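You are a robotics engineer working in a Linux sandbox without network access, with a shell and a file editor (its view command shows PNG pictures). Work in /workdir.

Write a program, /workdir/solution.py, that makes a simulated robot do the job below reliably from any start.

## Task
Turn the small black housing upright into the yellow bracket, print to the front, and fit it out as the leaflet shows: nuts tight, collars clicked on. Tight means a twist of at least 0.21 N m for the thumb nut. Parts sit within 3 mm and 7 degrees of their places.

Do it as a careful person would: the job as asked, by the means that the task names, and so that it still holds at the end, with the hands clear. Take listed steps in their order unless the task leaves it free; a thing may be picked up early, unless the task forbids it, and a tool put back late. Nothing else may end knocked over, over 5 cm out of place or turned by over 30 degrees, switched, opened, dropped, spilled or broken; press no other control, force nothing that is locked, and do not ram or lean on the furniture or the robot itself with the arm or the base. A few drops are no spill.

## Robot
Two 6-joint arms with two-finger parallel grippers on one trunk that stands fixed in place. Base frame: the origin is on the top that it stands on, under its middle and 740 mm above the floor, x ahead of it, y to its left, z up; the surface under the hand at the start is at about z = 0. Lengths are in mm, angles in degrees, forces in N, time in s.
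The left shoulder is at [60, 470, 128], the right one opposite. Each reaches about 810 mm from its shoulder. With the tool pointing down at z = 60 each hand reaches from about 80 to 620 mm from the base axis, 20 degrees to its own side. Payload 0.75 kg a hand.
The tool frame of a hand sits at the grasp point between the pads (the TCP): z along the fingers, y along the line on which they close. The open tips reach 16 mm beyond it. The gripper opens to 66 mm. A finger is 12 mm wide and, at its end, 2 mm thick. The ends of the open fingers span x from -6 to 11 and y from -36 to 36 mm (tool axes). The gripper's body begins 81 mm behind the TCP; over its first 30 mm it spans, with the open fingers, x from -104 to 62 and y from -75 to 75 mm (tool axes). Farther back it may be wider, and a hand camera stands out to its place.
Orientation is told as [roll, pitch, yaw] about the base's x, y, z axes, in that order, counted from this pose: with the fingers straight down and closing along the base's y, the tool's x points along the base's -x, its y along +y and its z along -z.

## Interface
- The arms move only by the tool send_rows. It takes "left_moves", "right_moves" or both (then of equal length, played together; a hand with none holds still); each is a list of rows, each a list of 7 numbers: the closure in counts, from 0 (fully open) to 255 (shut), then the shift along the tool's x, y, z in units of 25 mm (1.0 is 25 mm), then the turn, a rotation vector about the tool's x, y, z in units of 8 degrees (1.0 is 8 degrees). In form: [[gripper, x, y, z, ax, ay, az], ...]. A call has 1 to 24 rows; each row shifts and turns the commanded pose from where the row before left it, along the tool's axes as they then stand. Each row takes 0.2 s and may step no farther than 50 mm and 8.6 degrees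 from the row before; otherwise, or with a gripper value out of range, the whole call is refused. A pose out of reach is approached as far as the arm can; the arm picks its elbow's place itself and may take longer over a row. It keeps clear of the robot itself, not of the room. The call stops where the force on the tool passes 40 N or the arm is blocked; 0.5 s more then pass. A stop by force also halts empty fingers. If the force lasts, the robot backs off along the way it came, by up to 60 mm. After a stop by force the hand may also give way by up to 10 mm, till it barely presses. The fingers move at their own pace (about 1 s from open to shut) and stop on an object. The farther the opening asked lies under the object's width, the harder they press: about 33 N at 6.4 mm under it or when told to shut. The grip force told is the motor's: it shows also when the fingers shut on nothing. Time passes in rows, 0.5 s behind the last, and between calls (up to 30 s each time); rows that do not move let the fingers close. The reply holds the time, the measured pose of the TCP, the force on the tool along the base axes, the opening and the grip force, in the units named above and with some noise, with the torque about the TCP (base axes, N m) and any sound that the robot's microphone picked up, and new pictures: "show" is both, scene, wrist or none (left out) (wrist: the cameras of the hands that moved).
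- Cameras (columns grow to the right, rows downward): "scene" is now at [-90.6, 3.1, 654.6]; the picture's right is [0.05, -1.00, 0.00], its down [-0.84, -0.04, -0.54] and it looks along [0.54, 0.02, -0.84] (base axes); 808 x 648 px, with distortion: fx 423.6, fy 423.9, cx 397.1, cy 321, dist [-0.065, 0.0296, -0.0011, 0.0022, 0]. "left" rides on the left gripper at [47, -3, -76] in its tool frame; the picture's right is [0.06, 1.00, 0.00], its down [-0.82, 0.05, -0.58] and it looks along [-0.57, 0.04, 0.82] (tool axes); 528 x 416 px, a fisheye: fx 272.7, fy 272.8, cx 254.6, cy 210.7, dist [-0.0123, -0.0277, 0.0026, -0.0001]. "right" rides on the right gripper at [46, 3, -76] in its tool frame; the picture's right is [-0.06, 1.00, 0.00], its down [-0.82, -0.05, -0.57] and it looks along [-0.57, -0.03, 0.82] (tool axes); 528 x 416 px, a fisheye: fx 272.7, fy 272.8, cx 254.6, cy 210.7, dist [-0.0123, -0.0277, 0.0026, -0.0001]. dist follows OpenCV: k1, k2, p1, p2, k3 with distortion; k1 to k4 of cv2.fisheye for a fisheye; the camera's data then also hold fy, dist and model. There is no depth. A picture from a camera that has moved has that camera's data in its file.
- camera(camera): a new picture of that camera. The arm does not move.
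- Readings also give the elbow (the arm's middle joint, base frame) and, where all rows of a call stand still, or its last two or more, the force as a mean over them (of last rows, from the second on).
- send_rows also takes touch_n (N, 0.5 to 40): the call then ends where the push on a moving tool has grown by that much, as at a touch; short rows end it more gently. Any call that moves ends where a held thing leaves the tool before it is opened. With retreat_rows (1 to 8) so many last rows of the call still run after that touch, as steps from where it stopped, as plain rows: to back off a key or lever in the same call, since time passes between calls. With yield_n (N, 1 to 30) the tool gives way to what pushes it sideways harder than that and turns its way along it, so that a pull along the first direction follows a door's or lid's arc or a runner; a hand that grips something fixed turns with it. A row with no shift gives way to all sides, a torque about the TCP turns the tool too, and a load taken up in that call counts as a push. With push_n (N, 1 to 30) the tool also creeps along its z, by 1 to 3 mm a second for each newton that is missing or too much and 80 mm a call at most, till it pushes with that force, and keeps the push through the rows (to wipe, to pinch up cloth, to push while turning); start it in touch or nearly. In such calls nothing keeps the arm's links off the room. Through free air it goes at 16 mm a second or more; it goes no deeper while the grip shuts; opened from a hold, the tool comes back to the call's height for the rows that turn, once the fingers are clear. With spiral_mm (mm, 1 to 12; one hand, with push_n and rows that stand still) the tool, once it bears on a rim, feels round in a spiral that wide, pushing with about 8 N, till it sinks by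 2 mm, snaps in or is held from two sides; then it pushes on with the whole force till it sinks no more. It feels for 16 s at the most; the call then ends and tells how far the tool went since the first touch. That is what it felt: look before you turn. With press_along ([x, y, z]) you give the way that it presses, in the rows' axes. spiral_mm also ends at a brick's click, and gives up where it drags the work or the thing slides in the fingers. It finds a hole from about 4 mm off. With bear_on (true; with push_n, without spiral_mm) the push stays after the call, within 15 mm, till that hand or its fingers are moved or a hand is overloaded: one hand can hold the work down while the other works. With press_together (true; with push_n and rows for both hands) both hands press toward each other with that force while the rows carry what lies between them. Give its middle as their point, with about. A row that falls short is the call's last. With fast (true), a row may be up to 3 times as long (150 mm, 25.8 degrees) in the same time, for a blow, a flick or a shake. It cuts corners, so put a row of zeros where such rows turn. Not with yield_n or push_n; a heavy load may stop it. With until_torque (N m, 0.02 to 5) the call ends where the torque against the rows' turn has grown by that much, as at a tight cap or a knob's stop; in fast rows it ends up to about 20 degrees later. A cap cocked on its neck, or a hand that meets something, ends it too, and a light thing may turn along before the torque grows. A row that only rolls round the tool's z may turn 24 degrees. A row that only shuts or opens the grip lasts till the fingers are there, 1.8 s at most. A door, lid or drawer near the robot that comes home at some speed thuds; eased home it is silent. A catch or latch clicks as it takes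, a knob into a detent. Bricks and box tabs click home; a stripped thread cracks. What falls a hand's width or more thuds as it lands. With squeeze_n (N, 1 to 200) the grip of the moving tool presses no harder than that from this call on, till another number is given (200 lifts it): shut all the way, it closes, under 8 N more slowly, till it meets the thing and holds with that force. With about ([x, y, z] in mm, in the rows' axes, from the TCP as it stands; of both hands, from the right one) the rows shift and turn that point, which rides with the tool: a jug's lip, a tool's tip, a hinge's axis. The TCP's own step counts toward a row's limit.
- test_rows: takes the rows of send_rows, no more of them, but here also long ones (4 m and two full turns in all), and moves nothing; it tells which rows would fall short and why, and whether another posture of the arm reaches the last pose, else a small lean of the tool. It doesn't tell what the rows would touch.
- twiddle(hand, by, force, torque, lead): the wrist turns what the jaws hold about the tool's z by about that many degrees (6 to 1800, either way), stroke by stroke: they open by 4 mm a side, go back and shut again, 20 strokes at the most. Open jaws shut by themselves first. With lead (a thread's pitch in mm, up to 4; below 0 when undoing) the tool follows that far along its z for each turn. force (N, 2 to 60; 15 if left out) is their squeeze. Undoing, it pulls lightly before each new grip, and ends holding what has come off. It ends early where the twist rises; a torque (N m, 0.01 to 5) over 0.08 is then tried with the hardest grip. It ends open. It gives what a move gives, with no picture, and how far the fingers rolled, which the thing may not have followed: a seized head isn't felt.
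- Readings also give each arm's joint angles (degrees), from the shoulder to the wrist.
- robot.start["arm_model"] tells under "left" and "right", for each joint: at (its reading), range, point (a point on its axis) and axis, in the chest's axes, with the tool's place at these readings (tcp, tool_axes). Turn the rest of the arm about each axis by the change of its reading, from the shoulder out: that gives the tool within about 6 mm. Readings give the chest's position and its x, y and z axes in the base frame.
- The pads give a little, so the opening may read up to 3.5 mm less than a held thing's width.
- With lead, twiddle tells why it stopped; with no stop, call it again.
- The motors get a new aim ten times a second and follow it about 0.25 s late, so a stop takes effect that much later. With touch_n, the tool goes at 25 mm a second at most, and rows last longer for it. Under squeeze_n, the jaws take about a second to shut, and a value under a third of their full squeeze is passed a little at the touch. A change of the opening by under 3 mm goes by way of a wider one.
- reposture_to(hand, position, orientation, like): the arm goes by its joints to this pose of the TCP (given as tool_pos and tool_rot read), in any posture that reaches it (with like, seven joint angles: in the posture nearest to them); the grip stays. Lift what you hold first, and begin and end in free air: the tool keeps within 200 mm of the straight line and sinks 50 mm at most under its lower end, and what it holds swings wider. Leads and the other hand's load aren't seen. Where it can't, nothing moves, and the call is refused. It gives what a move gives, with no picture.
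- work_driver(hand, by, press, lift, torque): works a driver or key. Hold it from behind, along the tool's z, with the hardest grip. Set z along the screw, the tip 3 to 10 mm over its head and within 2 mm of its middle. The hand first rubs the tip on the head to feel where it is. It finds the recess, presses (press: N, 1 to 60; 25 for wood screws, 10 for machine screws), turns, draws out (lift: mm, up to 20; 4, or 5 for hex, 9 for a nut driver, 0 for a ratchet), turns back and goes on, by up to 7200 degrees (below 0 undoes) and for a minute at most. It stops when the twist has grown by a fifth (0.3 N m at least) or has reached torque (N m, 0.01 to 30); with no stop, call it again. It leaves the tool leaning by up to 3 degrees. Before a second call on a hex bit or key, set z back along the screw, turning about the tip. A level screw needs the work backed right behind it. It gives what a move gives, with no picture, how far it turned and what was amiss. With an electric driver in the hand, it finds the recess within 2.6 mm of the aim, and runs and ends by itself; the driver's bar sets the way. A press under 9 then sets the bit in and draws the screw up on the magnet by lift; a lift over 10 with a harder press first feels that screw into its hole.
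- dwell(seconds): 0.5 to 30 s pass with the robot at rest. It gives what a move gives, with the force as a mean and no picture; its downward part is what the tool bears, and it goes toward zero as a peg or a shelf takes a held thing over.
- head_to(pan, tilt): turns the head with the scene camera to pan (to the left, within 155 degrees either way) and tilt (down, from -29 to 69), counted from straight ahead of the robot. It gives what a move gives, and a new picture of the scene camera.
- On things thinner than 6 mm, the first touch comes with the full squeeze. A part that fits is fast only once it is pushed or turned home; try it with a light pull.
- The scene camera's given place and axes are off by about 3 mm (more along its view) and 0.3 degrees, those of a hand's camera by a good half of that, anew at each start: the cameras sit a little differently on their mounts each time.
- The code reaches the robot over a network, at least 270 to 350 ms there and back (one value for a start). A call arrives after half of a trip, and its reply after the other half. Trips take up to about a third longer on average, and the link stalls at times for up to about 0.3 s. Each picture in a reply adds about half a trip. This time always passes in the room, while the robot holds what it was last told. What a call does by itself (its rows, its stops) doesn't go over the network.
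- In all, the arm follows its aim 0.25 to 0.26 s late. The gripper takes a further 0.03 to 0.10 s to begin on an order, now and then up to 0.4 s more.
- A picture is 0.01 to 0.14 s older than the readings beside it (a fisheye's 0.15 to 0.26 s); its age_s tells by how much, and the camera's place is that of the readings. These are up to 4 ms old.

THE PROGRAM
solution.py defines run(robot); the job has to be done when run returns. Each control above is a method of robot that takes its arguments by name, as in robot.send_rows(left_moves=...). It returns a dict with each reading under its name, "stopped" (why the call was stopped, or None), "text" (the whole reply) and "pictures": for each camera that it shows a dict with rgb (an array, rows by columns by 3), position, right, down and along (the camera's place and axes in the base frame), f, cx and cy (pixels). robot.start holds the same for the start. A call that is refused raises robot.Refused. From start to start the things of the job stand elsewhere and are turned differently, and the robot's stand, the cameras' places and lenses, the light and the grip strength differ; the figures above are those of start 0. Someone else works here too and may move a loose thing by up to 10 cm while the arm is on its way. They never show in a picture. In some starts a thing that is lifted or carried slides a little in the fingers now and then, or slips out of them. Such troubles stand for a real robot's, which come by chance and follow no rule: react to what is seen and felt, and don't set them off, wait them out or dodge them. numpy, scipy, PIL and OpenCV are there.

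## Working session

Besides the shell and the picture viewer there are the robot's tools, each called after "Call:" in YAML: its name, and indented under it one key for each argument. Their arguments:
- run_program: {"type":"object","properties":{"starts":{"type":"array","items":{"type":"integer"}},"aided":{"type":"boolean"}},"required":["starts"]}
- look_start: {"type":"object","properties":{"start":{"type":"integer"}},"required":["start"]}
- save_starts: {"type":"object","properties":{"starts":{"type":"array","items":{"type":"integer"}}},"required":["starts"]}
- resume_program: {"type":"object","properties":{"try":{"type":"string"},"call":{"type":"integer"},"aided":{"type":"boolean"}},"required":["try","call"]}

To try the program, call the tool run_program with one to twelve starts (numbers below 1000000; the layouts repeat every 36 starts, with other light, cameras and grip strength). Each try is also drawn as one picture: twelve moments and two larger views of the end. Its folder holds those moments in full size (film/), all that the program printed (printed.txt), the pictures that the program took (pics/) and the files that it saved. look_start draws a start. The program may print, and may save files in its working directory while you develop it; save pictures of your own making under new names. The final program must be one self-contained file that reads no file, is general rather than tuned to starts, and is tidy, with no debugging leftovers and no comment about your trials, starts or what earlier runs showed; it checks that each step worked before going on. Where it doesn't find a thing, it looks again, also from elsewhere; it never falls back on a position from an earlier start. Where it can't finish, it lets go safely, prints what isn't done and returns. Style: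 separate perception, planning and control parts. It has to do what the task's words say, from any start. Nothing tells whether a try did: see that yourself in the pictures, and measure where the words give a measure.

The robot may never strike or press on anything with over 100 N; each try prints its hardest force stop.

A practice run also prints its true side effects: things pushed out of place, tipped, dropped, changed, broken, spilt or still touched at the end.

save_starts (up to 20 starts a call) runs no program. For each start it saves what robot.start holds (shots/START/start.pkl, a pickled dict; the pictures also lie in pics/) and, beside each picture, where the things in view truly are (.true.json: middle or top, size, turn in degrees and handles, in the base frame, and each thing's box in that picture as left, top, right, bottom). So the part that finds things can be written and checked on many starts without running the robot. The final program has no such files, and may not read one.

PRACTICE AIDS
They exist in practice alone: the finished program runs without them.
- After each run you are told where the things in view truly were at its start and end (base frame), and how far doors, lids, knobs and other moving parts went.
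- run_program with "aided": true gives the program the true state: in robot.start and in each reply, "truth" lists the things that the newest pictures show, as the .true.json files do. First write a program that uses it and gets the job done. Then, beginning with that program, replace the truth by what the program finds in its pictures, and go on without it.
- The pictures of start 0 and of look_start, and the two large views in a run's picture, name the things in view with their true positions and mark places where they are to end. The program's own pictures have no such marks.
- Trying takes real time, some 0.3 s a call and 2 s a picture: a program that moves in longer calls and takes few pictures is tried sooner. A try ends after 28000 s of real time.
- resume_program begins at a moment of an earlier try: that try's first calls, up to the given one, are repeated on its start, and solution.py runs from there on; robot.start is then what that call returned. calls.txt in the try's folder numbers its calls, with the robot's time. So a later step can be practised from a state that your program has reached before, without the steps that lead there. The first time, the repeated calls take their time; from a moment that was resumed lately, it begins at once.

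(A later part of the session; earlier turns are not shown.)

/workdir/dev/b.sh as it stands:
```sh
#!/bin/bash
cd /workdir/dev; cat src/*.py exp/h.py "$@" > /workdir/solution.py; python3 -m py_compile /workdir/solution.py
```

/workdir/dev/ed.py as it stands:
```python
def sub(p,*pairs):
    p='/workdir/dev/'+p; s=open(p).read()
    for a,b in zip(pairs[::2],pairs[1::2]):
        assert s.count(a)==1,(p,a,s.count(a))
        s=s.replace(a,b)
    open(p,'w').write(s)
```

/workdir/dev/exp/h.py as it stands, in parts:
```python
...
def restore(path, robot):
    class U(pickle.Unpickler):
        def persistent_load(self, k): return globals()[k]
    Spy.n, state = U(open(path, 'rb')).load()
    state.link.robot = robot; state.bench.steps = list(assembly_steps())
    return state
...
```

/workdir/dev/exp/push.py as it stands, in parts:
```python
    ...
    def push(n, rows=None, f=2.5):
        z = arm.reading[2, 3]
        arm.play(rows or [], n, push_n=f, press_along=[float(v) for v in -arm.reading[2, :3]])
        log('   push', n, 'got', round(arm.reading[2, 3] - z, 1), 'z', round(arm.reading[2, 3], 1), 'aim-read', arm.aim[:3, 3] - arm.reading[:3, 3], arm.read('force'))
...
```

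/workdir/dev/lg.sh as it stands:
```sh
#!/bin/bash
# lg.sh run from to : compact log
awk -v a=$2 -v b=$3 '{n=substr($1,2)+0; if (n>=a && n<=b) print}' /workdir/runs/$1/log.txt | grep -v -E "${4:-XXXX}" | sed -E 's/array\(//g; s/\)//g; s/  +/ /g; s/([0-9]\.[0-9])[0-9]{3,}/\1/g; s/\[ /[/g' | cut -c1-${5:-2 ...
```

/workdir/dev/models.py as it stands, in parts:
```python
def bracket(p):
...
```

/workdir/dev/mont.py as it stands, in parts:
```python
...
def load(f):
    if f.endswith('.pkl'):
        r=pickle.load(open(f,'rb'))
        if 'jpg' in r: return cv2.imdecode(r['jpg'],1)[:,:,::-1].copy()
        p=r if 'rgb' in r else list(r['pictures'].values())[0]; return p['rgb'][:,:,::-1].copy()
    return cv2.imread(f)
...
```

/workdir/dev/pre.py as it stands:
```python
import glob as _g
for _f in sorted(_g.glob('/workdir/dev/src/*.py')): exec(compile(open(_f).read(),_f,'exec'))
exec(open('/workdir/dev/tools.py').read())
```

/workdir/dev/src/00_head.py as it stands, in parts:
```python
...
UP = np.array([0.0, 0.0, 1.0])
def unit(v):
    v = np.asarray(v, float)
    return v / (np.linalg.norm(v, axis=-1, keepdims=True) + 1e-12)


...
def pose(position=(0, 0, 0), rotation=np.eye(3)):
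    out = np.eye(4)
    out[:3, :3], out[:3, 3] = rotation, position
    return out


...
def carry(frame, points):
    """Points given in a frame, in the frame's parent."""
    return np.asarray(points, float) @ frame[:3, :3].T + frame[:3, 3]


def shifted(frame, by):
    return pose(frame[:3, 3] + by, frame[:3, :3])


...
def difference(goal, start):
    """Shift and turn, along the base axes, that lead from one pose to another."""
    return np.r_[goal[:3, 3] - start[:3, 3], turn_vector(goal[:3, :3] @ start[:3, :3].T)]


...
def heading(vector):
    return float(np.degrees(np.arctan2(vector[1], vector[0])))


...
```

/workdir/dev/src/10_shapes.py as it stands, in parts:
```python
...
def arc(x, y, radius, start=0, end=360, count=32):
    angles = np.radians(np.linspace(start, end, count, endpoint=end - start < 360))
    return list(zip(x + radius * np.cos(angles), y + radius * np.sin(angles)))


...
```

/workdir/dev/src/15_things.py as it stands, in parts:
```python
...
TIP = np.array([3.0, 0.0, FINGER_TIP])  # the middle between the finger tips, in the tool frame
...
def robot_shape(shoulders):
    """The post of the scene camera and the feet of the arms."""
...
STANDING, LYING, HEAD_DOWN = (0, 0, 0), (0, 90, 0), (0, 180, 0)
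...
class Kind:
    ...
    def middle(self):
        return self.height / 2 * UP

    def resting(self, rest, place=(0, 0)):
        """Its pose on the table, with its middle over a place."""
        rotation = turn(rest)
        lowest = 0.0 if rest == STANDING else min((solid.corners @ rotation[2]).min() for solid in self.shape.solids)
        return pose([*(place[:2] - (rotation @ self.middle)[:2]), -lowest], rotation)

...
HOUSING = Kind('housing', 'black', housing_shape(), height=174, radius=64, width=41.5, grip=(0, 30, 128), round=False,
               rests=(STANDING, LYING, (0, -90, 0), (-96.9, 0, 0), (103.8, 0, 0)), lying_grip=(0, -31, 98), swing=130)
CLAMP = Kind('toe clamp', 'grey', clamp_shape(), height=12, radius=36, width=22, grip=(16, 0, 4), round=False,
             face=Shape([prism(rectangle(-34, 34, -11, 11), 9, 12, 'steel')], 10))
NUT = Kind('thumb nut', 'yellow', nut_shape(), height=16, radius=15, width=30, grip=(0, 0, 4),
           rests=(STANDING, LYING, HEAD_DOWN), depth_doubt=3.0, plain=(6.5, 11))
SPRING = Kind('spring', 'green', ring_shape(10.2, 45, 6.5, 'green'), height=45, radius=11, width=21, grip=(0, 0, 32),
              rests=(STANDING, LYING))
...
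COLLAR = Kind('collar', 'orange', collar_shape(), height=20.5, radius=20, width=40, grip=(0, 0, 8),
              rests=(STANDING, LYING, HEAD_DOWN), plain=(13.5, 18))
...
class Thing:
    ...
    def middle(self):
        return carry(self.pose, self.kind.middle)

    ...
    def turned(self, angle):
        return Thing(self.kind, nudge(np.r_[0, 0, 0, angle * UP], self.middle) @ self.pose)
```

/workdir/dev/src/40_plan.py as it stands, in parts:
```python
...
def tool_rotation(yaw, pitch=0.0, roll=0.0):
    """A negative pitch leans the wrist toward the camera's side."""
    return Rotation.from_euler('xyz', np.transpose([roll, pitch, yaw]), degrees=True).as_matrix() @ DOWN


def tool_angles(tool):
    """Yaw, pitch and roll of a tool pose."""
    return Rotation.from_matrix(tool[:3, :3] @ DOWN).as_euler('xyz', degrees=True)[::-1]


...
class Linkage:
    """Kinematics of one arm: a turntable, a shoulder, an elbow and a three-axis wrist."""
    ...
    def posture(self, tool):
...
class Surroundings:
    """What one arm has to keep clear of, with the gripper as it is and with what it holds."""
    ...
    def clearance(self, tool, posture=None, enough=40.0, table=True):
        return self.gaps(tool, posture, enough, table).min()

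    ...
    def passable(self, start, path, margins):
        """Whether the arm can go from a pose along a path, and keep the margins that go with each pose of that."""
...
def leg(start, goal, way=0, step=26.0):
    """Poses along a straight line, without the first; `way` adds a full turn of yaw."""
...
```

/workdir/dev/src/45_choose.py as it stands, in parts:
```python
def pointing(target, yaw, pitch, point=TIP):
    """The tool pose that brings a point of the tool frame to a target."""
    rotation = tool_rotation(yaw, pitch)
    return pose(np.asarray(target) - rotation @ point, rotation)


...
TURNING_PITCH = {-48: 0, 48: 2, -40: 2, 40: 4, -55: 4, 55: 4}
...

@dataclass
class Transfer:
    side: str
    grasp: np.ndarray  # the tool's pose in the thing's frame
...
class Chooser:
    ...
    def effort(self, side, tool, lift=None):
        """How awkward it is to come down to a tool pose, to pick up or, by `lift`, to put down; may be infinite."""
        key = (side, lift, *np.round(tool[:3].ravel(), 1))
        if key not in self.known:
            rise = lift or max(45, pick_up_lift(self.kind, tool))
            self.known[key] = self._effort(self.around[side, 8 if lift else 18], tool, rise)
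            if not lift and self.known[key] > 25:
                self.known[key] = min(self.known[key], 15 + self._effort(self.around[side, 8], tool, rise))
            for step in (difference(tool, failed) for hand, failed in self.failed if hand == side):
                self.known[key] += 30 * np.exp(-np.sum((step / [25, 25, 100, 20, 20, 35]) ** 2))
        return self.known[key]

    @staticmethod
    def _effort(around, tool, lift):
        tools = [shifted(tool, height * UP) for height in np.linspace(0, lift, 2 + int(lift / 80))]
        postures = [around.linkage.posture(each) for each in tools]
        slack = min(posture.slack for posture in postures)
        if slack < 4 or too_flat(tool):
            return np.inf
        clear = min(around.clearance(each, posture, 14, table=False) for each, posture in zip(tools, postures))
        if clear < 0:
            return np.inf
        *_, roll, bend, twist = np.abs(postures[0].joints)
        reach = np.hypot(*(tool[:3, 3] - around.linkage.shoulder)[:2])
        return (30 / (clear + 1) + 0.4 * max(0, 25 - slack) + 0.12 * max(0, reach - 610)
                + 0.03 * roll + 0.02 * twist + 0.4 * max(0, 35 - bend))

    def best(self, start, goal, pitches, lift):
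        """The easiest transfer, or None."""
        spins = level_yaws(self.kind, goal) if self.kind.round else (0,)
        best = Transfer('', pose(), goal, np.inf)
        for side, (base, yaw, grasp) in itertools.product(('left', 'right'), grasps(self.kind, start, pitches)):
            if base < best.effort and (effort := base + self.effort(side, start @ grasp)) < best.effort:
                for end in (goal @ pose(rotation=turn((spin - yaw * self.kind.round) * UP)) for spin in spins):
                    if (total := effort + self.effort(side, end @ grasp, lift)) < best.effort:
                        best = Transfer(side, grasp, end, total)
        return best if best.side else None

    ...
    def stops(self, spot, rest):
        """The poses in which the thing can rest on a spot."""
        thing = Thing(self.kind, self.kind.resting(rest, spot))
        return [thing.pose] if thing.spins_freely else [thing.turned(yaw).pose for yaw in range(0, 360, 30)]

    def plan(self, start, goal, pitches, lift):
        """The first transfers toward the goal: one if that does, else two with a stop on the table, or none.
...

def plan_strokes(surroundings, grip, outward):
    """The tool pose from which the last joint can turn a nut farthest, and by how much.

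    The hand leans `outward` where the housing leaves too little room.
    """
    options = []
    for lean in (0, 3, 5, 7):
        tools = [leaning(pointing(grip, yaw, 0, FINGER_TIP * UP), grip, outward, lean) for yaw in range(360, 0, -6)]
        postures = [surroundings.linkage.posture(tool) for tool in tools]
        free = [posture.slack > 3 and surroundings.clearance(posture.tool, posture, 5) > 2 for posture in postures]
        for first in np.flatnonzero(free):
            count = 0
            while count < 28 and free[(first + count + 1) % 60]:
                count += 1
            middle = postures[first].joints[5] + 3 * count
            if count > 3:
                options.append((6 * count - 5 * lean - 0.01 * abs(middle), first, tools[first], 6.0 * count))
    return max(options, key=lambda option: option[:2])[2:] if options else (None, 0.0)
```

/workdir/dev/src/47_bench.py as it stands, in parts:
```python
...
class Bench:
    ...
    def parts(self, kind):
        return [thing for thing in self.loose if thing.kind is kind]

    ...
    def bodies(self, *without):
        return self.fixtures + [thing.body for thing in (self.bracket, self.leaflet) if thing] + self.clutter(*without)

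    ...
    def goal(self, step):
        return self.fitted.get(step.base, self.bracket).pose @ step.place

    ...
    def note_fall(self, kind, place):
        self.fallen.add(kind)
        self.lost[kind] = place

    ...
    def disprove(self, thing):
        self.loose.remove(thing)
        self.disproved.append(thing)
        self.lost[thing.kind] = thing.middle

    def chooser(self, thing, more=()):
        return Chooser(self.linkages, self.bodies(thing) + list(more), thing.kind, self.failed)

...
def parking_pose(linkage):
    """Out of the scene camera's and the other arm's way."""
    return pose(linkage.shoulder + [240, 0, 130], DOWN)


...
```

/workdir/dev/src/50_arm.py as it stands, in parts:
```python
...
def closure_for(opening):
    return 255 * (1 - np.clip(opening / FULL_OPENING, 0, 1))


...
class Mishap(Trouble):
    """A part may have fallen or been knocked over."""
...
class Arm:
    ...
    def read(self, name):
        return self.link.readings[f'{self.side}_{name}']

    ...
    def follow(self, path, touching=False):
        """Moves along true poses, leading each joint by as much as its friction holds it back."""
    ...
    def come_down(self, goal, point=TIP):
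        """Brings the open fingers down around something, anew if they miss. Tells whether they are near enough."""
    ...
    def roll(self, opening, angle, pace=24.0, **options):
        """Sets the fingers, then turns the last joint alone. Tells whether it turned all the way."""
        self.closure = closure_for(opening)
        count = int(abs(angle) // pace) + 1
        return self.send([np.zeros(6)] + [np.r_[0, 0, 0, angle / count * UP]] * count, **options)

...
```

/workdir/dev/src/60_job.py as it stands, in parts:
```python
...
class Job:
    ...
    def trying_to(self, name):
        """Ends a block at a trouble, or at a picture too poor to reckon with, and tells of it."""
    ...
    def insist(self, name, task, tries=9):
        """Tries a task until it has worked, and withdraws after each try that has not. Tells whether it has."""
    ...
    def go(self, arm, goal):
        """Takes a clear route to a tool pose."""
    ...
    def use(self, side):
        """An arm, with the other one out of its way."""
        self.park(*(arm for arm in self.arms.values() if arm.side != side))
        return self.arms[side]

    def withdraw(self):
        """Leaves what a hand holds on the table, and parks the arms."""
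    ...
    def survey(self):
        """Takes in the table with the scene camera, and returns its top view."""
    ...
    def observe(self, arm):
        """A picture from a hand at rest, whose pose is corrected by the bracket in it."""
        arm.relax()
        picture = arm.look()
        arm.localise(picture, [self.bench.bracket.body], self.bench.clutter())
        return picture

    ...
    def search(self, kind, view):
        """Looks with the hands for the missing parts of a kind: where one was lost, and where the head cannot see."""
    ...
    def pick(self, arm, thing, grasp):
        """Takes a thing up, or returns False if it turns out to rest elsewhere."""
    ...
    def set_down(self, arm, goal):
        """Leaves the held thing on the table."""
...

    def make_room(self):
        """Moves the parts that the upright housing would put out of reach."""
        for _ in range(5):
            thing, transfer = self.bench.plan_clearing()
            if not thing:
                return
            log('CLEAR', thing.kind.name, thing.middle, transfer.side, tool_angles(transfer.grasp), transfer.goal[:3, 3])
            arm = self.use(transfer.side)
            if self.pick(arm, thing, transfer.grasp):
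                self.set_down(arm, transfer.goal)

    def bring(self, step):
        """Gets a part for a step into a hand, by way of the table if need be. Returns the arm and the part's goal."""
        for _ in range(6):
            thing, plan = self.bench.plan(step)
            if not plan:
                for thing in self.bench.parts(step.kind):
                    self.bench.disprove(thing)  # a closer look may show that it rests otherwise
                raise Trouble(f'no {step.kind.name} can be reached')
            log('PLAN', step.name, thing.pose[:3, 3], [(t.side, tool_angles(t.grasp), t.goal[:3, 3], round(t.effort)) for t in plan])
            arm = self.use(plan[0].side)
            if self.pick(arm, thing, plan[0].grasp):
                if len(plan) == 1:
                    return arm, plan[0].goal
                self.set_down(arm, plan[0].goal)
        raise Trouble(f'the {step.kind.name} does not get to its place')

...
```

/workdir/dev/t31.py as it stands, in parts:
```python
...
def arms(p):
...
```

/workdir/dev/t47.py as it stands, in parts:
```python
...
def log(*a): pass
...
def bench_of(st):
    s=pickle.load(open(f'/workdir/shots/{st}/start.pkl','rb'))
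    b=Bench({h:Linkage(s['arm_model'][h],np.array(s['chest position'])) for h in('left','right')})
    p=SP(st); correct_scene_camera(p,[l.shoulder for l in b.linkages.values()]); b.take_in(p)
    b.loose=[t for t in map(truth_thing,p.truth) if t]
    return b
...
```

```bash
cd /workdir/dev; cp -r src src_036; cat > /tmp/e.py <<'EOF'
from ed import sub
s=open('src/45_choose.py').read()
i=s.index('    @staticmethod\n    def _effort'); j=s.index('    def best(self')
body=s[i:j]; s=s[:i]+s[j:]
fn='\n'.join(l[4:] for l in body.split('\n')[1:]).replace('def _effort(around, tool, lift):','''def approach_effort(around, tool, lift):
    """How awkward it is to come down to a tool pose from `lift` above it; infinite if it cannot be done."""''')
s=s.replace('@dataclass\nclass Transfer:',fn+'\n@dataclass\nclass Transfer:').replace('self._effort(','approach_effort(')
s=s.replace('''def plan_strokes(surroundings''','''def plan_push(linkages, bodies, thing):
    """The arm and the tool poses between which its shut fingers push a part into the open; None if they cannot.

    It is rather pushed toward the middle of the table, and in a way in which it does not roll.
    """
    outline, rolls = carry(thing.pose, thing.kind.shape.points), thing.kind.round and not thing.spins_freely
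    room, inward = Surroundings(None, bodies, 0).room, unit([220, 0, 0] - thing.middle)
    ways = [np.array([x, y, 0]) for x, y in arc(0, 0, 1, count=24)]
    ways = [way for way in ways if min(room(outline + run * way).min() for run in (15, 30, 50)) > min(3, room(outline).min())]
    ways.sort(key=lambda way: -min(45, room(outline + 50 * way).min()) - 8 * way @ inward
              - 15 * rolls * abs(way @ thing.pose[:3, 2]))
    around = {side: (Surroundings(linkage, bodies + [thing.body], 0), Surroundings(linkage, bodies, 0))
              for side, linkage in linkages.items()}
    for way in ways:
        behind = thing.middle + (np.min((outline - thing.middle) @ way) - 14) * way
        for pitch, yaw, side in itertools.product((0, 20, -20, 40, -40), range(0, 360, 30), around):
            start = pointing([*behind[:2], 4], heading(way) + yaw, pitch)
            (before, after), end = around[side], shifted(start, 62 * way)
            if approach_effort(before, start, 45) < 25 and approach_effort(after, end, 45) < 25:
                if after.passable(start, path := leg(start, end, step=6), [1] * len(path)):
                    return side, start, end
    return None


def plan_strokes(surroundings''')
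s=s.replace('''"""How awkward it is to come down to a tool pose, to pick up or, by `lift`, to put down; may be infinite."""''','''"""How awkward a tool pose is, to pick the thing up or, coming down by `lift`, to put it down."""''')
open('src/45_choose.py','w').write(s)
sub('src/60_job.py',
'''    def make_room(self):''','''    def push_free(self, thing):
        """Pushes a part out of a place where the fingers cannot get round it."""
        if push := plan_push(self.bench.linkages, self.bench.bodies(thing), thing):
            side, start, end = push
            log('PUSH', side, start[:3, 3], end[:3, 3], tool_angles(start))
            arm = self.use(side)
            arm.closure = closure_for(1)
            self.go(arm, shifted(start, 45 * UP))
            self.observe(arm)
            if arm.come_down(start):
                arm.follow(leg(arm.tool, end, step=6))
                self.bench.loose.remove(thing)
                raise Mishap(thing.kind, end, f'the {thing.kind.name} first had to be pushed free')

    def make_room(self):''',
'''                for thing in self.bench.parts(step.kind):
                    self.bench.disprove(thing)  # a closer look may show that it rests otherwise
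''','''                for thing in self.bench.parts(step.kind):
                    if any(map(thing.resembles, self.bench.disproved)):
                        self.push_free(thing)
                    self.bench.disprove(thing)  # a closer look may show that it rests otherwise
''')
EOF
PYTHONPATH=. python3 /tmp/e.py; cat > t82.py <<'EOF'
exec(open('t47.py').read().split("if __name__")[0])
rng=np.random.default_rng(int(sys.argv[1])); T=time.time(); n=bad=saved=0
while time.time()-T<500:
    st=int(rng.integers(36)); b=bench_of(st)
    for _ in range(6):
        k=int(rng.integers(0,11)); b.fitted={}; loose=list(bench_of.cache.setdefault(st,b.loose)) if hasattr(bench_of,'cache') else None
        if loose is None: bench_of.cache={st:b.loose}; loose=list(b.loose)
        b.loose=loose; b.failed=[]
        for s in b.steps[:k]:
            b.fitted[s.name]=Thing(s.kind,shifted(b.goal(s),-s.sinks*UP)); b.loose.remove(b.parts(s.kind)[0])
        step=b.steps[k]; b.loose=[t for t in b.loose if t.kind is not step.kind]; kind=step.kind
        if kind is HOUSING: continue
        while True:
            rest=kind.rests[rng.integers(len(kind.rests))]
            t=Thing(kind,kind.resting(rest,np.array([rng.uniform(0,520),rng.uniform(-380,380)]))).turned(rng.uniform(0,360))
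            r=b.room(carry(t.pose,kind.shape.points)).min()
            if 0.5<r<14: break
        b.loose.append(t); n+=1; t0=time.time(); story=[]; m0=t.middle
        for i in range(4):
            th,pl=b.plan(step)
            if pl: break
            t1=time.time(); push=plan_push(b.linkages,b.bodies(t),t)
            story.append(push and (push[0][0],round(heading(push[2][:3,3]-push[1][:3,3])),round(time.time()-t1)))
            if not push: break
            t.pose=shifted(t.pose,unit(push[2][:3,3]-push[1][:3,3])*50)
        if story: bad+=1; saved+=bool(pl); print(st,step.name,rest,(m0[:2]).round(),'br',b.bracket.middle[:2].round(),'room',round(r),story,'OK' if pl else 'FAIL',round(time.time()-t0),flush=True)
print(n,bad,saved)
EOF
timeout 570 python3 t82.py 1 > /tmp/a.txt 2>&1 & timeout 570 python3 t82.py 2 > /tmp/b.txt 2>&1; wait; cat /tmp/a.txt /tmp/b.txt
```

```text
17 spring (0, 90, 0) [ 75. 341.] br [255. 100.] room 3 [('l', -15, 3)] OK 8
7 short spout (0, 99.1, 0) [472. 194.] br [254.   0.] room 6 [('l', -120, 3)] OK 8
7 spring (0, 90, 0) [107. -50.] br [254.   0.] room 7 [('l', 45, 2)] OK 8
10 slider (0, 90, 0) [  18. -353.] br [303.  50.] room 4 [('r', 30, 3), ('r', 30, 1)] OK 12
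31 short spout (0, 99.1, 0) [495. -11.] br [255.  99.] room 1 [('r', -15, 4), ('r', 180, 3), ('r', -45, 2), ('r', 165, 1)] FAIL 14
23 tall collar (0, 90, 0) [28. 62.] br [304.  51.] room 4 [('l', 15, 2)] OK 9
8 right thumb nut (0, 90, 0) [124. 354.] br [304.  51.] room 12 [('l', -120, 1)] OK 7
64 7 6
30 short spout (0, 0, 0) [ 61. 356.] br [305.  50.] room 2 [None] FAIL 5
11 right thumb nut (0, 90, 0) [445. 120.] br [305. -52.] room 4 [('l', -135, 1)] OK 8
26 tall collar (0, 90, 0) [61. 36.] br [154.   0.] room 9 [None] FAIL 4
1 slider (0, 90, 0) [224. 149.] br [205.   1.] room 2 [('l', 15, 5)] OK 18
32 short collar (0, 90, 0) [430.   1.] br [204.  50.] room 11 [('r', 120, 3)] OK 28
13 short collar (0, 90, 0) [505.  63.] br [302.  52.] room 5 [('l', -120, 3), ('l', -165, 2), ('r', 120, 1)] OK 28
13 right thumb nut (0, 90, 0) [ 458. -221.] br [302.  52.] room 1 [('r', 135, 1)] OK 6
20 right toe clamp (0, 0, 0) [ 128. -359.] br [254.  -0.] room 9 [('r', 120, 1)] OK 4
20 slider (0, 90, 0) [ 377. -285.] br [254.  -0.] room 1 [('r', 45, 1)] OK 11
35 short spout (0, 99.1, 0) [ 61. 352.] br [205. -50.] room 3 [('l', -15, 3), ('l', -135, 2), ('l', -30, 1)] OK 15
64 10 8
```

```bash
cd /workdir/dev; ls ../runs/036_start288/cp*; cat > exp/x30.py <<'EOF'


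def experiment(robot):
    job = restore('/workdir/runs/036_start288/cp_fit_left_thumb_nut.pkl', robot)
    job.link.readings = robot.start
    for arm in job.arms.values(): arm.aim = arm.reading; arm.parked = True; arm.held = None
    job.bench.note_fall(NUT, np.array([100., 50, 0]))
    tasks = [t for t in job.tasks()]
    i = [n for n, _ in tasks].index('fit the left thumb nut')
    print(job.insist(*tasks[i])); job.withdraw()
EOF
./b.sh exp/x30.py
```

```text
../runs/036_start288/cp_calibrate_left_arm.pkl
../runs/036_start288/cp_calibrate_right_arm.pkl
../runs/036_start288/cp_find_bracket.pkl
../runs/036_start288/cp_fit_housing.pkl
../runs/036_start288/cp_fit_left_thumb_nut.pkl
../runs/036_start288/cp_fit_left_toe_clamp.pkl
../runs/036_start288/cp_fit_right_thumb_nut.pkl
../runs/036_start288/cp_fit_right_toe_clamp.pkl
../runs/036_start288/cp_take_stock.pkl
../runs/036_start288/cp_tighten_right_thumb_nut.pkl
```

Call:
resume_program:
  try: "036_start288"
  call: 300
  aided: true

```text
start 288: the program ran to its end; ended at 775 s after 60 calls; force stops 5, the hardest at 47 N; side effects: none; picture: runs/037_start288/film.png
truly, at the start (base frame, mm): small black housing middle [348.0, 331.0, 19.0], turned -86.0 degrees; green spring middle [472.0, 182.0, 23.0], turned 52.0 degrees; white slider middle [194.0, 165.0, 7.0], turned -53.0 degrees; toe clamp middle [397.0, 63.0, 6.0], turned 110.0 degrees; grey hose spout middle [182.0, -120.0, 25.0], turned -46.0 degrees; toe clamp middle [526.0, -281.0, 6.0], turned 19.0 degrees; grey hose spout middle [464.0, 91.0, 25.0], turned 99.0 degrees; thumb nut middle [181.0, -223.0, 8.0], turned 100.0 degrees; orange collar middle [346.0, -143.0, 10.0], turned -87.0 degrees; thumb nut middle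 [270.0, -254.0, 8.0], turned 48.0 degrees; orange collar middle [297.0, -338.0, 10.0], turned -133.0 degrees; leaflet middle [611.0, 41.0, 133.0], turned -89.0 degrees
truly, at the end (base frame, mm): small black housing middle [182.0, 67.0, 29.0], turned -95.0 degrees; green spring middle [472.0, 182.0, 23.0], turned 52.0 degrees; white slider middle [194.0, 165.0, 7.0], turned -53.0 degrees; toe clamp middle [143.0, 32.0, 6.0], turned 72.0 degrees; grey hose spout middle [182.0, -120.0, 25.0], turned -46.0 degrees; toe clamp middle [305.0, -37.0, 66.0], turned -91.0 degrees; grey hose spout middle [464.0, 91.0, 25.0], turned 99.0 degrees; thumb nut middle [305.0, 155.0, 88.0], turned 164.0 degrees; orange collar middle [346.0, -143.0, 10.0], turned -87.0 degrees; thumb nut middle [305.0, -55.0, 80.0], turned 59.0 degrees; orange collar middle [297.0, -338.0, 10.0], turned -133.0 degrees
True
```

```bash
cd /workdir/dev; ./lg.sh 037_start288 0 2000 'patch|edges|silh' 230 | head -90; ls ../runs/037_start288
```

```text
[264] TASK fit the left thumb nut t 657.6 cpu 1
[265] SURVEY collar[297. -339.] collar[347. -143.] mb nut[180. -222.] spring[474. 184.] spout[182. -120.] slider[196. 167.] spout[169. 72.]L [520.1 41.4]
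[265] PLAN left thumb nut [180.3 -222.1 0. ] [('right', [60., 0., 0.], [190., -20., 0.], 4, ('left', [-75., -12., 0.], [304.6, 155.5, 80.1], 7]
[268] localise 0.44 219 [1. 1. 0.4 0.1 -0.2 -0. ]
[268] measure thumb nut [0.3 0.8 0.1 -0. -0. 0. ]
[269] lower 12 [1. 1.7 -0.6] [0.2 -0.1 -0.2]
[270] lower 4 [-0.5 -1. 0.7] [0.2 -0.1 -0.2]
[271] lower 0 [-1. -1.3 -1.4] [-0.2 0.2 0.2]
[272] lower 0 [-1. -1.7 -2.5] [-0.1 0.8 -0.1]
[273] lower 12 [-1.1 -2.1 -0.5] [0.1 0.2 -0.2]
[274] lower 4 [0.2 2.6 0.7] [-0.4 -2.7 0.4]
[275] lower 0 [-1.1 -1.1 -2. ] [-0.2 0.4 -0.1]
[277] closed 28.4 [1.1 0.9 1.7 0.3 -0.4 -0.1]
[281] localise 0.44 122 [0.2 0.6 -0. 0.1 -0. -0.1]
[281] load 0.64 [-0.6 -0.1 2.3] [-0. -25.7 -0. ]
[284] localise 0.58 76 [0.4 -0.7 -1.3 0.5 -0. 0. ]
[284] load 0.74 [-0.1 -0. -0. ] [0. -0.2 -0. ]
[285] lower 14 [1.3 0.4 13.6] [0. -0.5 -0.8]
[286] lower 6 [0.2 2.3 8.7] [-0.2 -0.9 -0.5]
[287] down [-2.4 -0.9 15.9 -0.4 0.1 -0.5] [-1.3, -3.5, 3.2]
[290] PLAN left thumb nut [187.6 -20.9 0. ] [('left', [-90., -12., 0.], [304.6, 155.5, 80.1], 7]
[295] localise 0.44 41 [0.2 0.2 0.4 -0.1 -0.1 0.1]
[295] measure thumb nut [0.9 -0.8 0.2 -0. 0. -15. ]
[296] lower 12 [-0.8 0.6 -1.1] [-0.3 0.2 -0.3]
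[297] lower 4 [-0.1 -0.2 -0.5] [-0.1 0.2 0.2]
[298] lower 0 [-0.7 0.9 -0.2] [0.5 -0.2 0.1]
[300] closed 28.9 [-0.2 -1.1 0.5 0.1 -0.2 0.3]
[304] localise 0.76 189 [0.3 -0.5 -0.7 0.1 -0. -0.1]
[304] load 0.78 [0.6 -0. 0.3] [-0.1 -0.7 0. ]
[305] lower 27.5 [-0.6 -1.5 -2.9] [0.3 -0.1 -0.1]
[306] lower 21.5 [1.8 -2.4 0.4] [0. -0.4 -0. ]
[308] localise 0.75 170 [-0.3 -0.4 -0.6 0.1 -0. -0.1]
[308] load 0.78 [0.4 -0.1 0.2] [-0.1 -0.9 0. ]
[309] lower 16.5 [-0.3 -1.2 1.1] [0.1 -0.1 -0.1]
[310] lower 12.5 [-0.2 0.4 -0.3] [-0.1 0.1 0.2]
[311] lower 8.1 [-0.2 -0.6 1. ] [0.1 0.1 0.1]
[311] feel 0 [-0.2 -0.6 9.2] F [0.8, -0.9, 1.0]
[312] lower 3.6 [1.1 0.1 2.1] [-0.1 -0.2 -0.3]
[312] feel 0 [1.1 0.1 5.8] F [0.6, -2.0, 1.9]
[313] lower -1.2 [0.6 -0.3 1.1] [-0.2 -0.2 -0.1]
[313] feel 0 [0.6 -0.3 -0.2] F [1.5, 0.1, 9.3]
[316] localise 0.71 143 [0.2 -0.3 -0.3 0. 0. -0.1]
[316] load 0.69 [0.2 -0.1 0.1] [-0. -0.8 0. ]
[316] home True [0.5 -0.1 0.3 0. -0.3 -0. ]
[321] localise 0.81 176 [0.4 -0.1 -0.2 0.1 0. -0. ]
[321] in place 0.54 59 [-0.1 -0.8 0.1 -0. 0.1 -0. ]
[321] confirm left thumb nut True
[324] END cpu 24
calls.pkl
calls.txt
cp_fit_left_thumb_nut.pkl
film
film.png
k0265_scene.pkl
k0268_measure.pkl
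k0281_load.pkl
k0284_load.pkl
k0295_measure.pkl
k0304_load.pkl
k0308_load.pkl
k0316_load.pkl
k0321_after.pkl
log.txt
pics
printed.txt
solution.py
```

View /workdir/runs/037_start288/film.png

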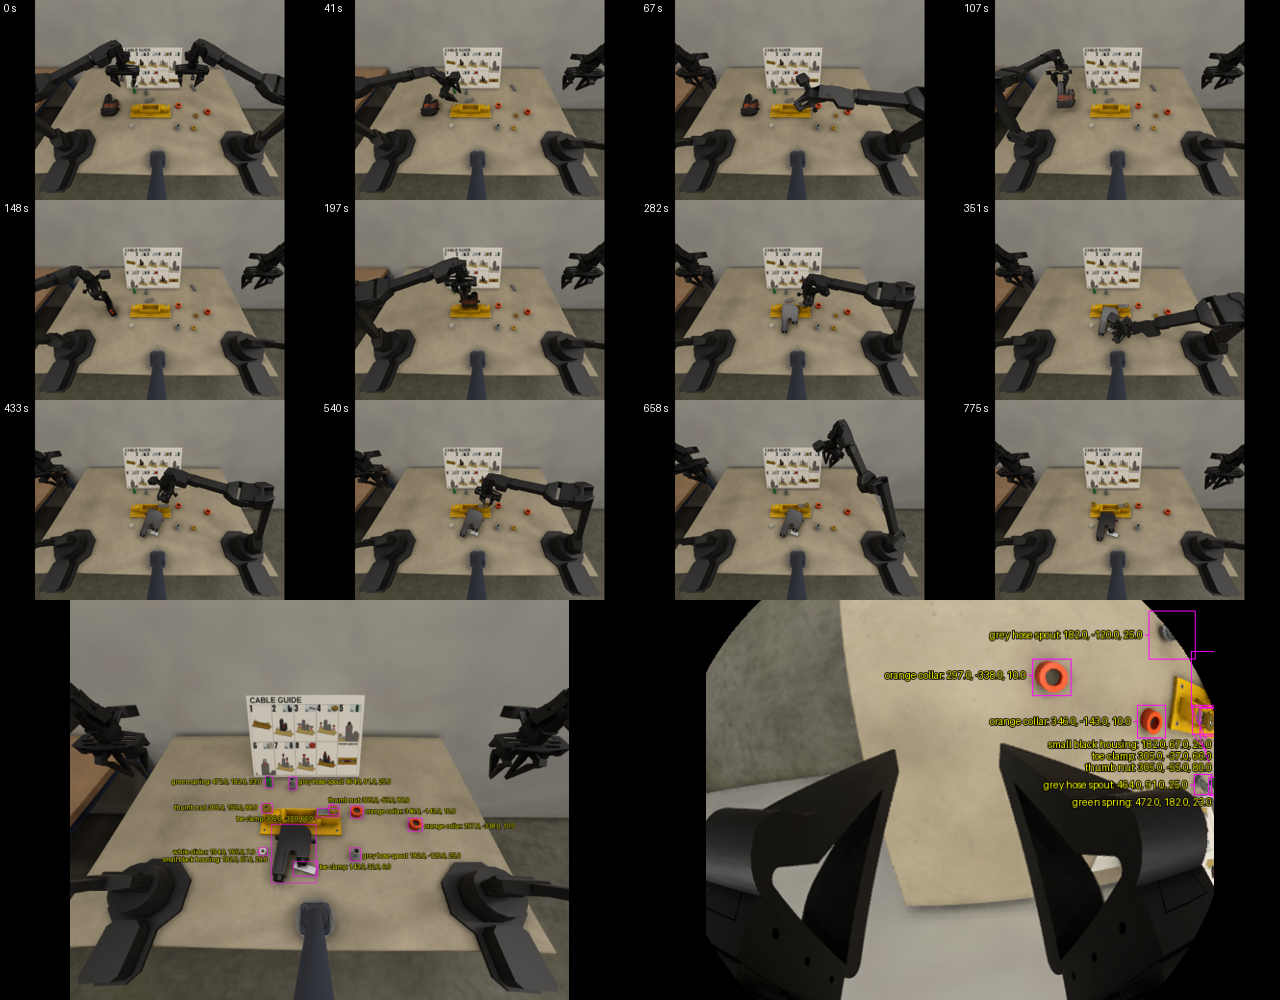

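```bash
cd /workdir/dev; cat > exp/x31.py <<'EOF'


def experiment(robot):
    job = Job(robot); b = job.bench
    tasks = list(job.tasks())
    for t in tasks[:4]: job.insist(*t)
    # lay a nut on its side near the post
    nut = min(b.parts(NUT), key=lambda t: np.linalg.norm(t.middle[:2] - [100, 0]))
    ch = b.chooser(nut); best = None
    for spot in ([84, 20], [90, -20], [100, 10]):
        for stop in ch.stops(np.array(spot, float), LYING):
            if not best: best = ch.best(nut.pose, stop, TURNING_PITCH, 30)
    log('LAY', best and best.goal[:3, 3])
    with job.trying_to('lay'):
        arm = job.use(best.side)
        if job.pick(arm, nut, best.grasp): job.set_down(arm, best.goal)
    job.withdraw(); b.fallen.add(NUT)
    for kind in (NUT, CLAMP, SPRING, COLLAR):
        job.survey()
        thing = min(b.parts(kind), key=lambda t: (t.pose[2, 2] > 0.9, np.linalg.norm(t.middle[:2] - [0, 0])))
        with job.trying_to('push'): job.push_free(thing)
        job.withdraw()
    job.survey()
EOF
./b.sh exp/x31.py
```

```text
(no output)
```

Call:
run_program:
  starts: [0,3]
  aided: true

```text
start 0: the program ran to its end; ended at 229 s after 97 calls; force stops 0; side effects: none; picture: runs/038_start0/film.png
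truly, at the start (base frame, mm): small black housing middle [348.0, 332.0, 19.0], turned -86.0 degrees; green spring middle [472.0, 182.0, 23.0], turned 52.0 degrees; white slider middle [194.0, 165.0, 7.0], turned -53.0 degrees; toe clamp middle [397.0, 63.0, 6.0], turned 110.0 degrees; grey hose spout middle [182.0, -120.0, 25.0], turned -46.0 degrees; toe clamp middle [527.0, -281.0, 6.0], turned 19.0 degrees; grey hose spout middle [464.0, 91.0, 25.0], turned 99.0 degrees; thumb nut middle [181.0, -223.0, 8.0], turned 100.0 degrees; orange collar middle [346.0, -143.0, 10.0], turned -87.0 degrees; thumb nut middle [270.0, -254.0, 8.0], turned 48.0 degrees; orange collar middle [297.0, -338.0, 10.0], turned -133.0 degrees; leaflet middle [611.0, 41.0, 133.0], turned -89.0 degrees
truly, at the end (base frame, mm): small black housing middle [348.0, 332.0, 19.0], turned -86.0 degrees; green spring middle [450.0, 225.0, 23.0], turned 19.0 degrees; white slider middle [194.0, 165.0, 7.0], turned -53.0 degrees; toe clamp middle [427.0, 15.0, 6.0], turned 113.0 degrees; grey hose spout middle [182.0, -120.0, 25.0], turned -46.0 degrees; toe clamp middle [527.0, -281.0, 6.0], turned 19.0 degrees; grey hose spout middle [464.0, 91.0, 25.0], turned 99.0 degrees; thumb nut middle [85.0, 21.0, 15.0], turned 90.0 degrees; orange collar middle [291.0, -158.0, 10.0], turned -82.0 degrees; thumb nut middle [270.0, -254.0, 8.0], turned 48.0 degrees; orange collar middle [297.0, -338.0, 10.0], turned -133.0 degrees
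Could not push: the arm was stopped on its way.
Could not push: the toe clamp first had to be pushed free.
Could not push: the spring first had to be pushed free.
Could not push: the collar first had to be pushed free.

start 3: the program ran to its end; ended at 186 s after 89 calls; force stops 0; side effects: none; picture: runs/038_start3/film.png
truly, at the start (base frame, mm): small black housing middle [247.0, 251.0, 19.0], turned -81.0 degrees; green spring middle [389.0, 38.0, 23.0], turned -15.0 degrees; white slider middle [182.0, -74.0, 7.0], turned 171.0 degrees; toe clamp middle [5.0, -102.0, 6.0], turned -51.0 degrees; grey hose spout middle [400.0, -310.0, 25.0], turned 180.0 degrees; toe clamp middle [387.0, -13.0, 6.0], turned 16.0 degrees; grey hose spout middle [88.0, -81.0, 25.0], turned 84.0 degrees; thumb nut middle [264.0, -223.0, 8.0], turned -111.0 degrees; orange collar middle [327.0, -221.0, 10.0], turned -70.0 degrees; thumb nut middle [219.0, -311.0, 8.0], turned -104.0 degrees; orange collar middle [286.0, -384.0, 10.0], turned -116.0 degrees; leaflet middle [574.0, -57.0, 133.0], turned -98.0 degrees
truly, at the end (base frame, mm): small black housing middle [247.0, 251.0, 19.0], turned -81.0 degrees; green spring middle [361.0, 87.0, 23.0], turned -26.0 degrees; white slider middle [182.0, -74.0, 7.0], turned 171.0 degrees; toe clamp middle [43.0, -138.0, 6.0], turned -50.0 degrees; grey hose spout middle [400.0, -310.0, 25.0], turned 180.0 degrees; toe clamp middle [387.0, -13.0, 6.0], turned 16.0 degrees; grey hose spout middle [88.0, -81.0, 25.0], turned 84.0 degrees; thumb nut middle [275.0, -294.0, 8.0], turned -149.0 degrees; orange collar middle [271.0, -206.0, 10.0], turned -65.0 degrees; thumb nut middle [204.0, -254.0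, 8.0], turned -101.0 degrees; orange collar middle [286.0, -384.0, 10.0], turned -116.0 degrees
Could not lay: the thumb nut is not where it was.
Could not push: the thumb nut first had to be pushed free.
Could not push: the toe clamp first had to be pushed free.
Could not push: the spring first had to be pushed free.
Could not push: the collar first had to be pushed free.
```

```bash
cd /workdir/dev; ./lg.sh 038_start0 28 70 'patch|edges|silh' 300 | head -40; grep -h '!' ../runs/036*/log.txt | grep -v "heard\|held thing\|torque" | cut -c1-170 | sort | uniq -c | sort -rn | head -20; cat t64.py
```

```text
[30] localise 0.95 345 [-0. 0.1 0.1 0.1 0.1 -0. ]
[30] calibrate right [44.9 4.1 -76.1] 0.95 345 [-0. 0.1 0.1 0.1 0.1 -0. ]
[30] TASK take stock t 66.9 cpu 15
[30] LAY [76. 20. 14.6]
[33] localise 0.88 24 [-0.4 -0.6 0.2 0.2 -0.2 0.2]
[33] measure thumb nut [-1.3 0.4 0.2 -0. -0. -0. ]
[34] lower 12 [0. 0.2 -0.9] [-0.1 -0.4 -0.2]
[35] lower 4 [-0.1 0.1 0.2] [-0.2 0.4 -0.2]
[36] lower 0 [0.6 -0.5 -0.8] [0. -0.1 -0.2]
[38] closed 28.1 [-0.6 0.1 0.9 0.1 -0. -0.1]
[42] localise 0.0 0 [0. 0. 0. -0. -0. -0.]
[42] load 0.8 [-0.8 0. -0.2] [-0. -1. 0.]
[43] lower 14 [-0.1 -0.3 0.1] [0. -0.1 -0.3]
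[44] lower 6 [-0.2 -0.9 0.4] [-0. 0.1 0.1]
[45] down [-0.1 0.1 0.9 0.2 0.6 -0.3] [-0.3, -0.2, 3.2]
[53] SURVEY ousing[347. 332.]L collar[296. -341.] collar[346. -144.] mb nut[268. -255.] mb nut[82. 20.]L spring[473. 184.] spout[181. -122.] clamp[396. 63.] clamp[525. -284.] spout[465. 91.] slider[195. 167.] [519.4 40.6]
[53] PUSH left [64.5 27.2 18. ] [126.5 27.2 18. ] [60. 20. 0.]
[54] ! left hand out of reach, approached as far as the arm can: row 21 (row 21: the arm would meet the robot's body; short by 4.0 mm and 0.0 degrees
[54] TROUBLE push the arm was stopped on its way 
[58] SURVEY ousing[347. 332.]L collar[296. -341.] collar[346. -144.] mb nut[268. -255.] mb nut[82. 20.]L spring[473. 182.] spout[181. -122.] clamp[396. 63.] clamp[525. -284.] spout[465. 91.] slider[194. 167.] [519.4 40.6]
[58] PUSH left [373.2 103.3 20. ] [404.2 49.6 20. ] [-60. 0. 0.]
[61] localise 1.0 44 [-0.4 -0. 0.5 0.1 0. 0. ]
[62] lower 12 [-0.1 0.5 -0.1] [-0.2 0.1 -0. ]
[63] lower 4 [-0.1 -0.6 -0.4] [0.1 0.2 -0.1]
[64] lower 0 [-1. 0. -2.3] [0.1 0.1 0. ]
[66] TROUBLE push the toe clamp first had to be pushed free 
[70] SURVEY ousing[348. 332.]L collar[296. -341.] collar[346. -144.] mb nut[268. -255.] mb nut[82. 20.]L spring[473. 182.] spout[181. -122.] clamp[525. -284.] spout[465. 91.] slider[194. 165.] clamp[426. 14.] [519.4 40.6]
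[70] PUSH left [487.6 156.9 18. ] [443.8 200.8 18. ] [-105. 20. 0.]
      1 [295]     ! right hand out of reach, approached as far as the arm can: row 2 (row 2: the arm would meet the robot's body; short by 4.0 mm and 0.0 degrees)
exec(open('pre.py').read())
run,n=sys.argv[1],int(sys.argv[2])
D=pickle.load(open(f'/workdir/runs/{run}/calls.pkl','rb')); C=D['calls']; S=pickle.load(open('/workdir/shots/16/start.pkl','rb'))
np.set_printoptions(precision=1,suppress=True,linewidth=200)
for k,name,a,r in C:
    if name!='send_rows': continue
    if k==n:
        side='left' if 'left_moves' in a else 'right'
        L=Linkage(S['arm_model'][side],np.array(S['chest position']))
        T=toolpose(prev,side); print('limits',L.limits.T,'sh',L.shoulder)
        for i,row in enumerate(a[side+'_moves']):
            T=T@pose(np.array(row[1:4])*25,turn(np.array(row[4:])*8)); p=L.posture(T)
            print(i+1,T[:3,3],tool_angles(T),'j',p.joints,'slack',round(p.slack),'elbow',p.points[2],'wrist',p.points[3],round(row[0]))
        print(r['text'][:900]); print('end',toolpose(r,side)[:3,3],tool_angles(toolpose(r,side)),r[side+'_joint angles'])
    prev=r
```

```bash
cd /workdir/dev; grep -l test_rows exp/*.py; cat $(grep -l test_rows exp/*.py | tail -1); python3 t64.py 038_start0 54 | tail -14 | cut -c1-260; ./lg.sh 036_start2{89,90,91,92,93,94,95,96,97,98,99} 0 0 >/dev/null 2>&1; grep -l "robot's body" ../runs/03[2-6]*/log.txt
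```

```text
exp/x14.py
exp/x20.py
def experiment(robot):
    job = Job(robot)
    for a in job.arms.values(): a.follow(leg(a.tool, parking_pose(a.linkage)))
    rng = np.random.default_rng(1); out = []
    a = job.arms['right']; L = a.linkage
    while len(out) < 500:
        an = rng.uniform(-20, 100); d = np.array([np.cos(np.radians(an)), np.sin(np.radians(an)), 0])
        yaw, pitch, roll = an + rng.choice([0, 0, rng.uniform(-180, 180), rng.uniform(-90, 90)]), rng.uniform(-30, 58), rng.choice([0, 0, rng.uniform(-35, 35)])
        R = tool_rotation(yaw, pitch, roll); z = rng.choice([4, 8, 30, 50, 80, 130])
        P = [pose(L.shoulder * [1, 1, 0] + r * d + z * UP - R @ TIP, R) for r in range(250, 29, -10)]
        if L.posture(P[0]).slack < 5 or L.posture(P[0]).points[3][2] < 60: continue
        rows, last = [], a.aim
        for g in P:
            st = difference(g, last).reshape(2, 3) @ last[:3, :3]; last = g
            rows.append([120, *map(float, st[0] / 25), *map(float, st[1] / 8)])
        r = robot.robot.test_rows(right_moves=rows)
        out.append((P, r['text']))
    pickle.dump(out, open('tests.pkl', 'wb'))
left hand out of reach, approached as far as the arm can: row 21 (row 21: the arm would meet the robot's body; short by 4.0 mm and 0.0 degrees)
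right_tool_pos: [303.3, -473.1, 253.8]
right_tool_rot: [1.1, -0.9, 0.9]
right_force: [-1.0, 0.5, -0.4]
right_torque: [0.0, 0.0, -0.01]
right_width: 40.2
right_grip_force: 0.0
right_joint angles: [-1.7, -22.3, 0.0, 107.4, 1.1, 94.0, -2.5]
right_elbow: [1.0, -468.6, 429.0]
left joints allow a turn about the tool's z of: [300.0, -40.0]
chest position: [-0.0, -0.1, 128.1]
chest axes: [[1.0, 0.0, 0.0], [0.0, 1.0, 0.0], [0.0, 0.0, 1.0]]
head pan, tilt: [2.6, 57.4]
end [68.9 33.3 59.1] [58.9 19.7  0.3] [83.3, 13.4, 0.0, 108.5, 17.7, 43.7, 130.8]
../runs/032_start88/log.txt
../runs/035_start107/log.txt
../runs/036_start290/log.txt
```

```bash
cd /workdir/dev; cat > exp/x32.py <<'EOF'


def experiment(robot):
    job = Job(robot)
    for a in job.arms.values(): a.follow(leg(a.tool, parking_pose(a.linkage)))
    rng = np.random.default_rng(1); out = []
    a = job.arms['right']; L = a.linkage
    while len(out) < 600:
        an = rng.uniform(-130, 25); d = np.array([np.cos(np.radians(an)), np.sin(np.radians(an)), 0])
        yaw, pitch = rng.uniform(-180, 180), rng.choice([0, rng.uniform(-25, 25), rng.uniform(-55, 55)])
        R = tool_rotation(yaw, pitch); z = rng.choice([4, 8, 30, 50, 80, 130]); c = int(rng.choice([120, 250]))
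        P = [pose(r * d + z * UP - R @ TIP, R) for r in range(205, 43, -7)]
        if min(L.posture(p).slack for p in P[::4]) < 5: continue
        rows, last = [], a.aim
        for g in P:
            st = difference(g, last).reshape(2, 3) @ last[:3, :3]; last = g
            rows.append([c, *map(float, st[0] / 25), *map(float, st[1] / 8)])
        r = robot.robot.test_rows(right_moves=rows)
        out.append((P, r['text'], c))
    pickle.dump(out, open('tests.pkl', 'wb'))
EOF
./b.sh exp/x32.py
```

```text
(no output)
```

Call:
run_program:
  starts: [0]
  aided: true

```text
start 0: the program ran to its end; ended at 251 s after 602 calls; force stops 0; side effects: none; picture: runs/039_start0/film.png
truly, at the start (base frame, mm): small black housing middle [348.0, 332.0, 19.0], turned -86.0 degrees; green spring middle [472.0, 182.0, 23.0], turned 52.0 degrees; white slider middle [194.0, 165.0, 7.0], turned -53.0 degrees; toe clamp middle [397.0, 63.0, 6.0], turned 110.0 degrees; grey hose spout middle [182.0, -120.0, 25.0], turned -46.0 degrees; toe clamp middle [527.0, -281.0, 6.0], turned 19.0 degrees; grey hose spout middle [464.0, 91.0, 25.0], turned 99.0 degrees; thumb nut middle [181.0, -223.0, 8.0], turned 100.0 degrees; orange collar middle [346.0, -143.0, 10.0], turned -87.0 degrees; thumb nut middle [270.0, -254.0, 8.0], turned 48.0 degrees; orange collar middle [297.0, -338.0, 10.0], turned -133.0 degrees; leaflet middle [611.0, 41.0, 133.0], turned -89.0 degrees
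truly, at the end (base frame, mm): small black housing middle [348.0, 332.0, 19.0], turned -86.0 degrees; green spring middle [472.0, 182.0, 23.0], turned 52.0 degrees; white slider middle [194.0, 165.0, 7.0], turned -53.0 degrees; toe clamp middle [397.0, 63.0, 6.0], turned 110.0 degrees; grey hose spout middle [182.0, -120.0, 25.0], turned -46.0 degrees; toe clamp middle [527.0, -281.0, 6.0], turned 19.0 degrees; grey hose spout middle [464.0, 91.0, 25.0], turned 99.0 degrees; thumb nut middle [181.0, -223.0, 8.0], turned 100.0 degrees; orange collar middle [346.0, -143.0, 10.0], turned -87.0 degrees; thumb nut middle [270.0, -254.0, 8.0], turned 48.0 degrees; orange collar middle [297.0, -338.0, 10.0], turned -133.0 degrees
```

```bash
cd /workdir/dev; cat > t83.py <<'EOF'
exec(open('pre.py').read())
import re
T=pickle.load(open('/workdir/runs/039_start0/tests.pkl','rb'))
S=pickle.load(open('/workdir/shots/0/start.pkl','rb')); Ls={h:Linkage(S['arm_model'][h],np.array(S['chest position'])) for h in('left','right')}; L=Ls['right']
rs=[(robot_shape([l.shoulder for l in Ls.values()]),pose())]
D=[]
for P,t,c in T:
    m=re.search(r"row (\d+): the arm would meet the robot's body; short by ([\d.]+) mm and ([\d.]+)",t)
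    first=re.search(r"row (\d+)",t)
    if m and first.group(1)==m.group(1) and int(m.group(1))>1:
        n=int(m.group(1))-1; d=unit(P[n-1][:3,3]-P[n][:3,3]); B=shifted(P[n],d*min(7,float(m.group(2))))
        D.append((B,c,Surroundings(L,rs,66*(1-c/255)).clearance(B,table=False)))
if __name__=='__main__':
    print(T[0][1][:500]); print(len(D),len(T))
    for c in(120,250): print(c,np.percentile([x[2] for x in D if x[1]==c],[0,10,25,50,75,90,97,100]))
    for B,c,cl in sorted(D,key=lambda x:-x[2])[:25]: print(B[:3,3].round(),round(np.hypot(*B[:2,3])),(tool_angles(B)-[heading(B[:3,3]),0,0]).round(),c,round(cl))
EOF
python3 t83.py
```

```text
right hand would fall short: row 18, 19, 20, 21, 22, 23, 24 (row 18: the arm would meet the robot's body; short by 6.0 mm and 0.0 degrees; no clear posture reaches the last pose from here)
424 600
120 [-26.23  -8.95  -6.64  -2.19   2.77   5.08   9.63  14.03]
250 [-16.48  -9.36  -6.32  -2.14   3.75  11.08  19.43  29.89]
[ 45. -79.  43.] 91 [124. -49.   0.] 250 30
[ 39. -86.  24.] 95 [121. -24.   0.] 250 23
[94.  4. 42.] 94 [-77.  30.   0.] 250 22
[ -5. -60. 141.] 60 [74. 36. -0.] 250 22
[ 87. -36.  46.] 94 [103. -25.   0.] 250 22
[ 81. -18.  62.] 83 [-65.  30.   0.] 250 22
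[ -9. -92.  46.] 93 [241. -24.   0.] 250 19
[90. 20. 20.] 92 [126. -20.   0.] 250 19
[ 91. -30.  23.] 96 [55. 16.  0.] 250 15
[ -2. -93.  46.] 93 [247.  -9.   0.] 250 15
[-37. -74.  20.] 83 [134. -50.   0.] 250 15
[-55. -73.  59.] 92 [300.  45.   0.] 120 14
[-23. -93.  23.] 95 [246. -32.   0.] 120 13
[88. 29. 46.] 93 [-55.   0.   0.] 250 13
[-17. -87.  44.] 89 [46. 16. -0.] 120 13
[ 22. -90.  17.] 92 [247. -48.   0.] 120 13
[ 62. -31.  65.] 69 [141. -30.   0.] 250 13
[101. -28.  24.] 105 [114.   0.   0.] 250 12
[104.   6.  20.] 104 [-62.   0.   0.] 250 12
[ 59. -87.  20.] 105 [123.   0.   0.] 250 12
[ 60. -93.  20.] 111 [113.   0.   0.] 250 12
[102.  26.  24.] 105 [104.   0.   0.] 250 12
[90.  1. 19.] 90 [-47.  10.   0.] 250 11
[ 94. -22.  23.] 97 [-57.  16.   0.] 120 11
[ 86. -61.  20.] 106 [89.  0.  0.] 250 11
```

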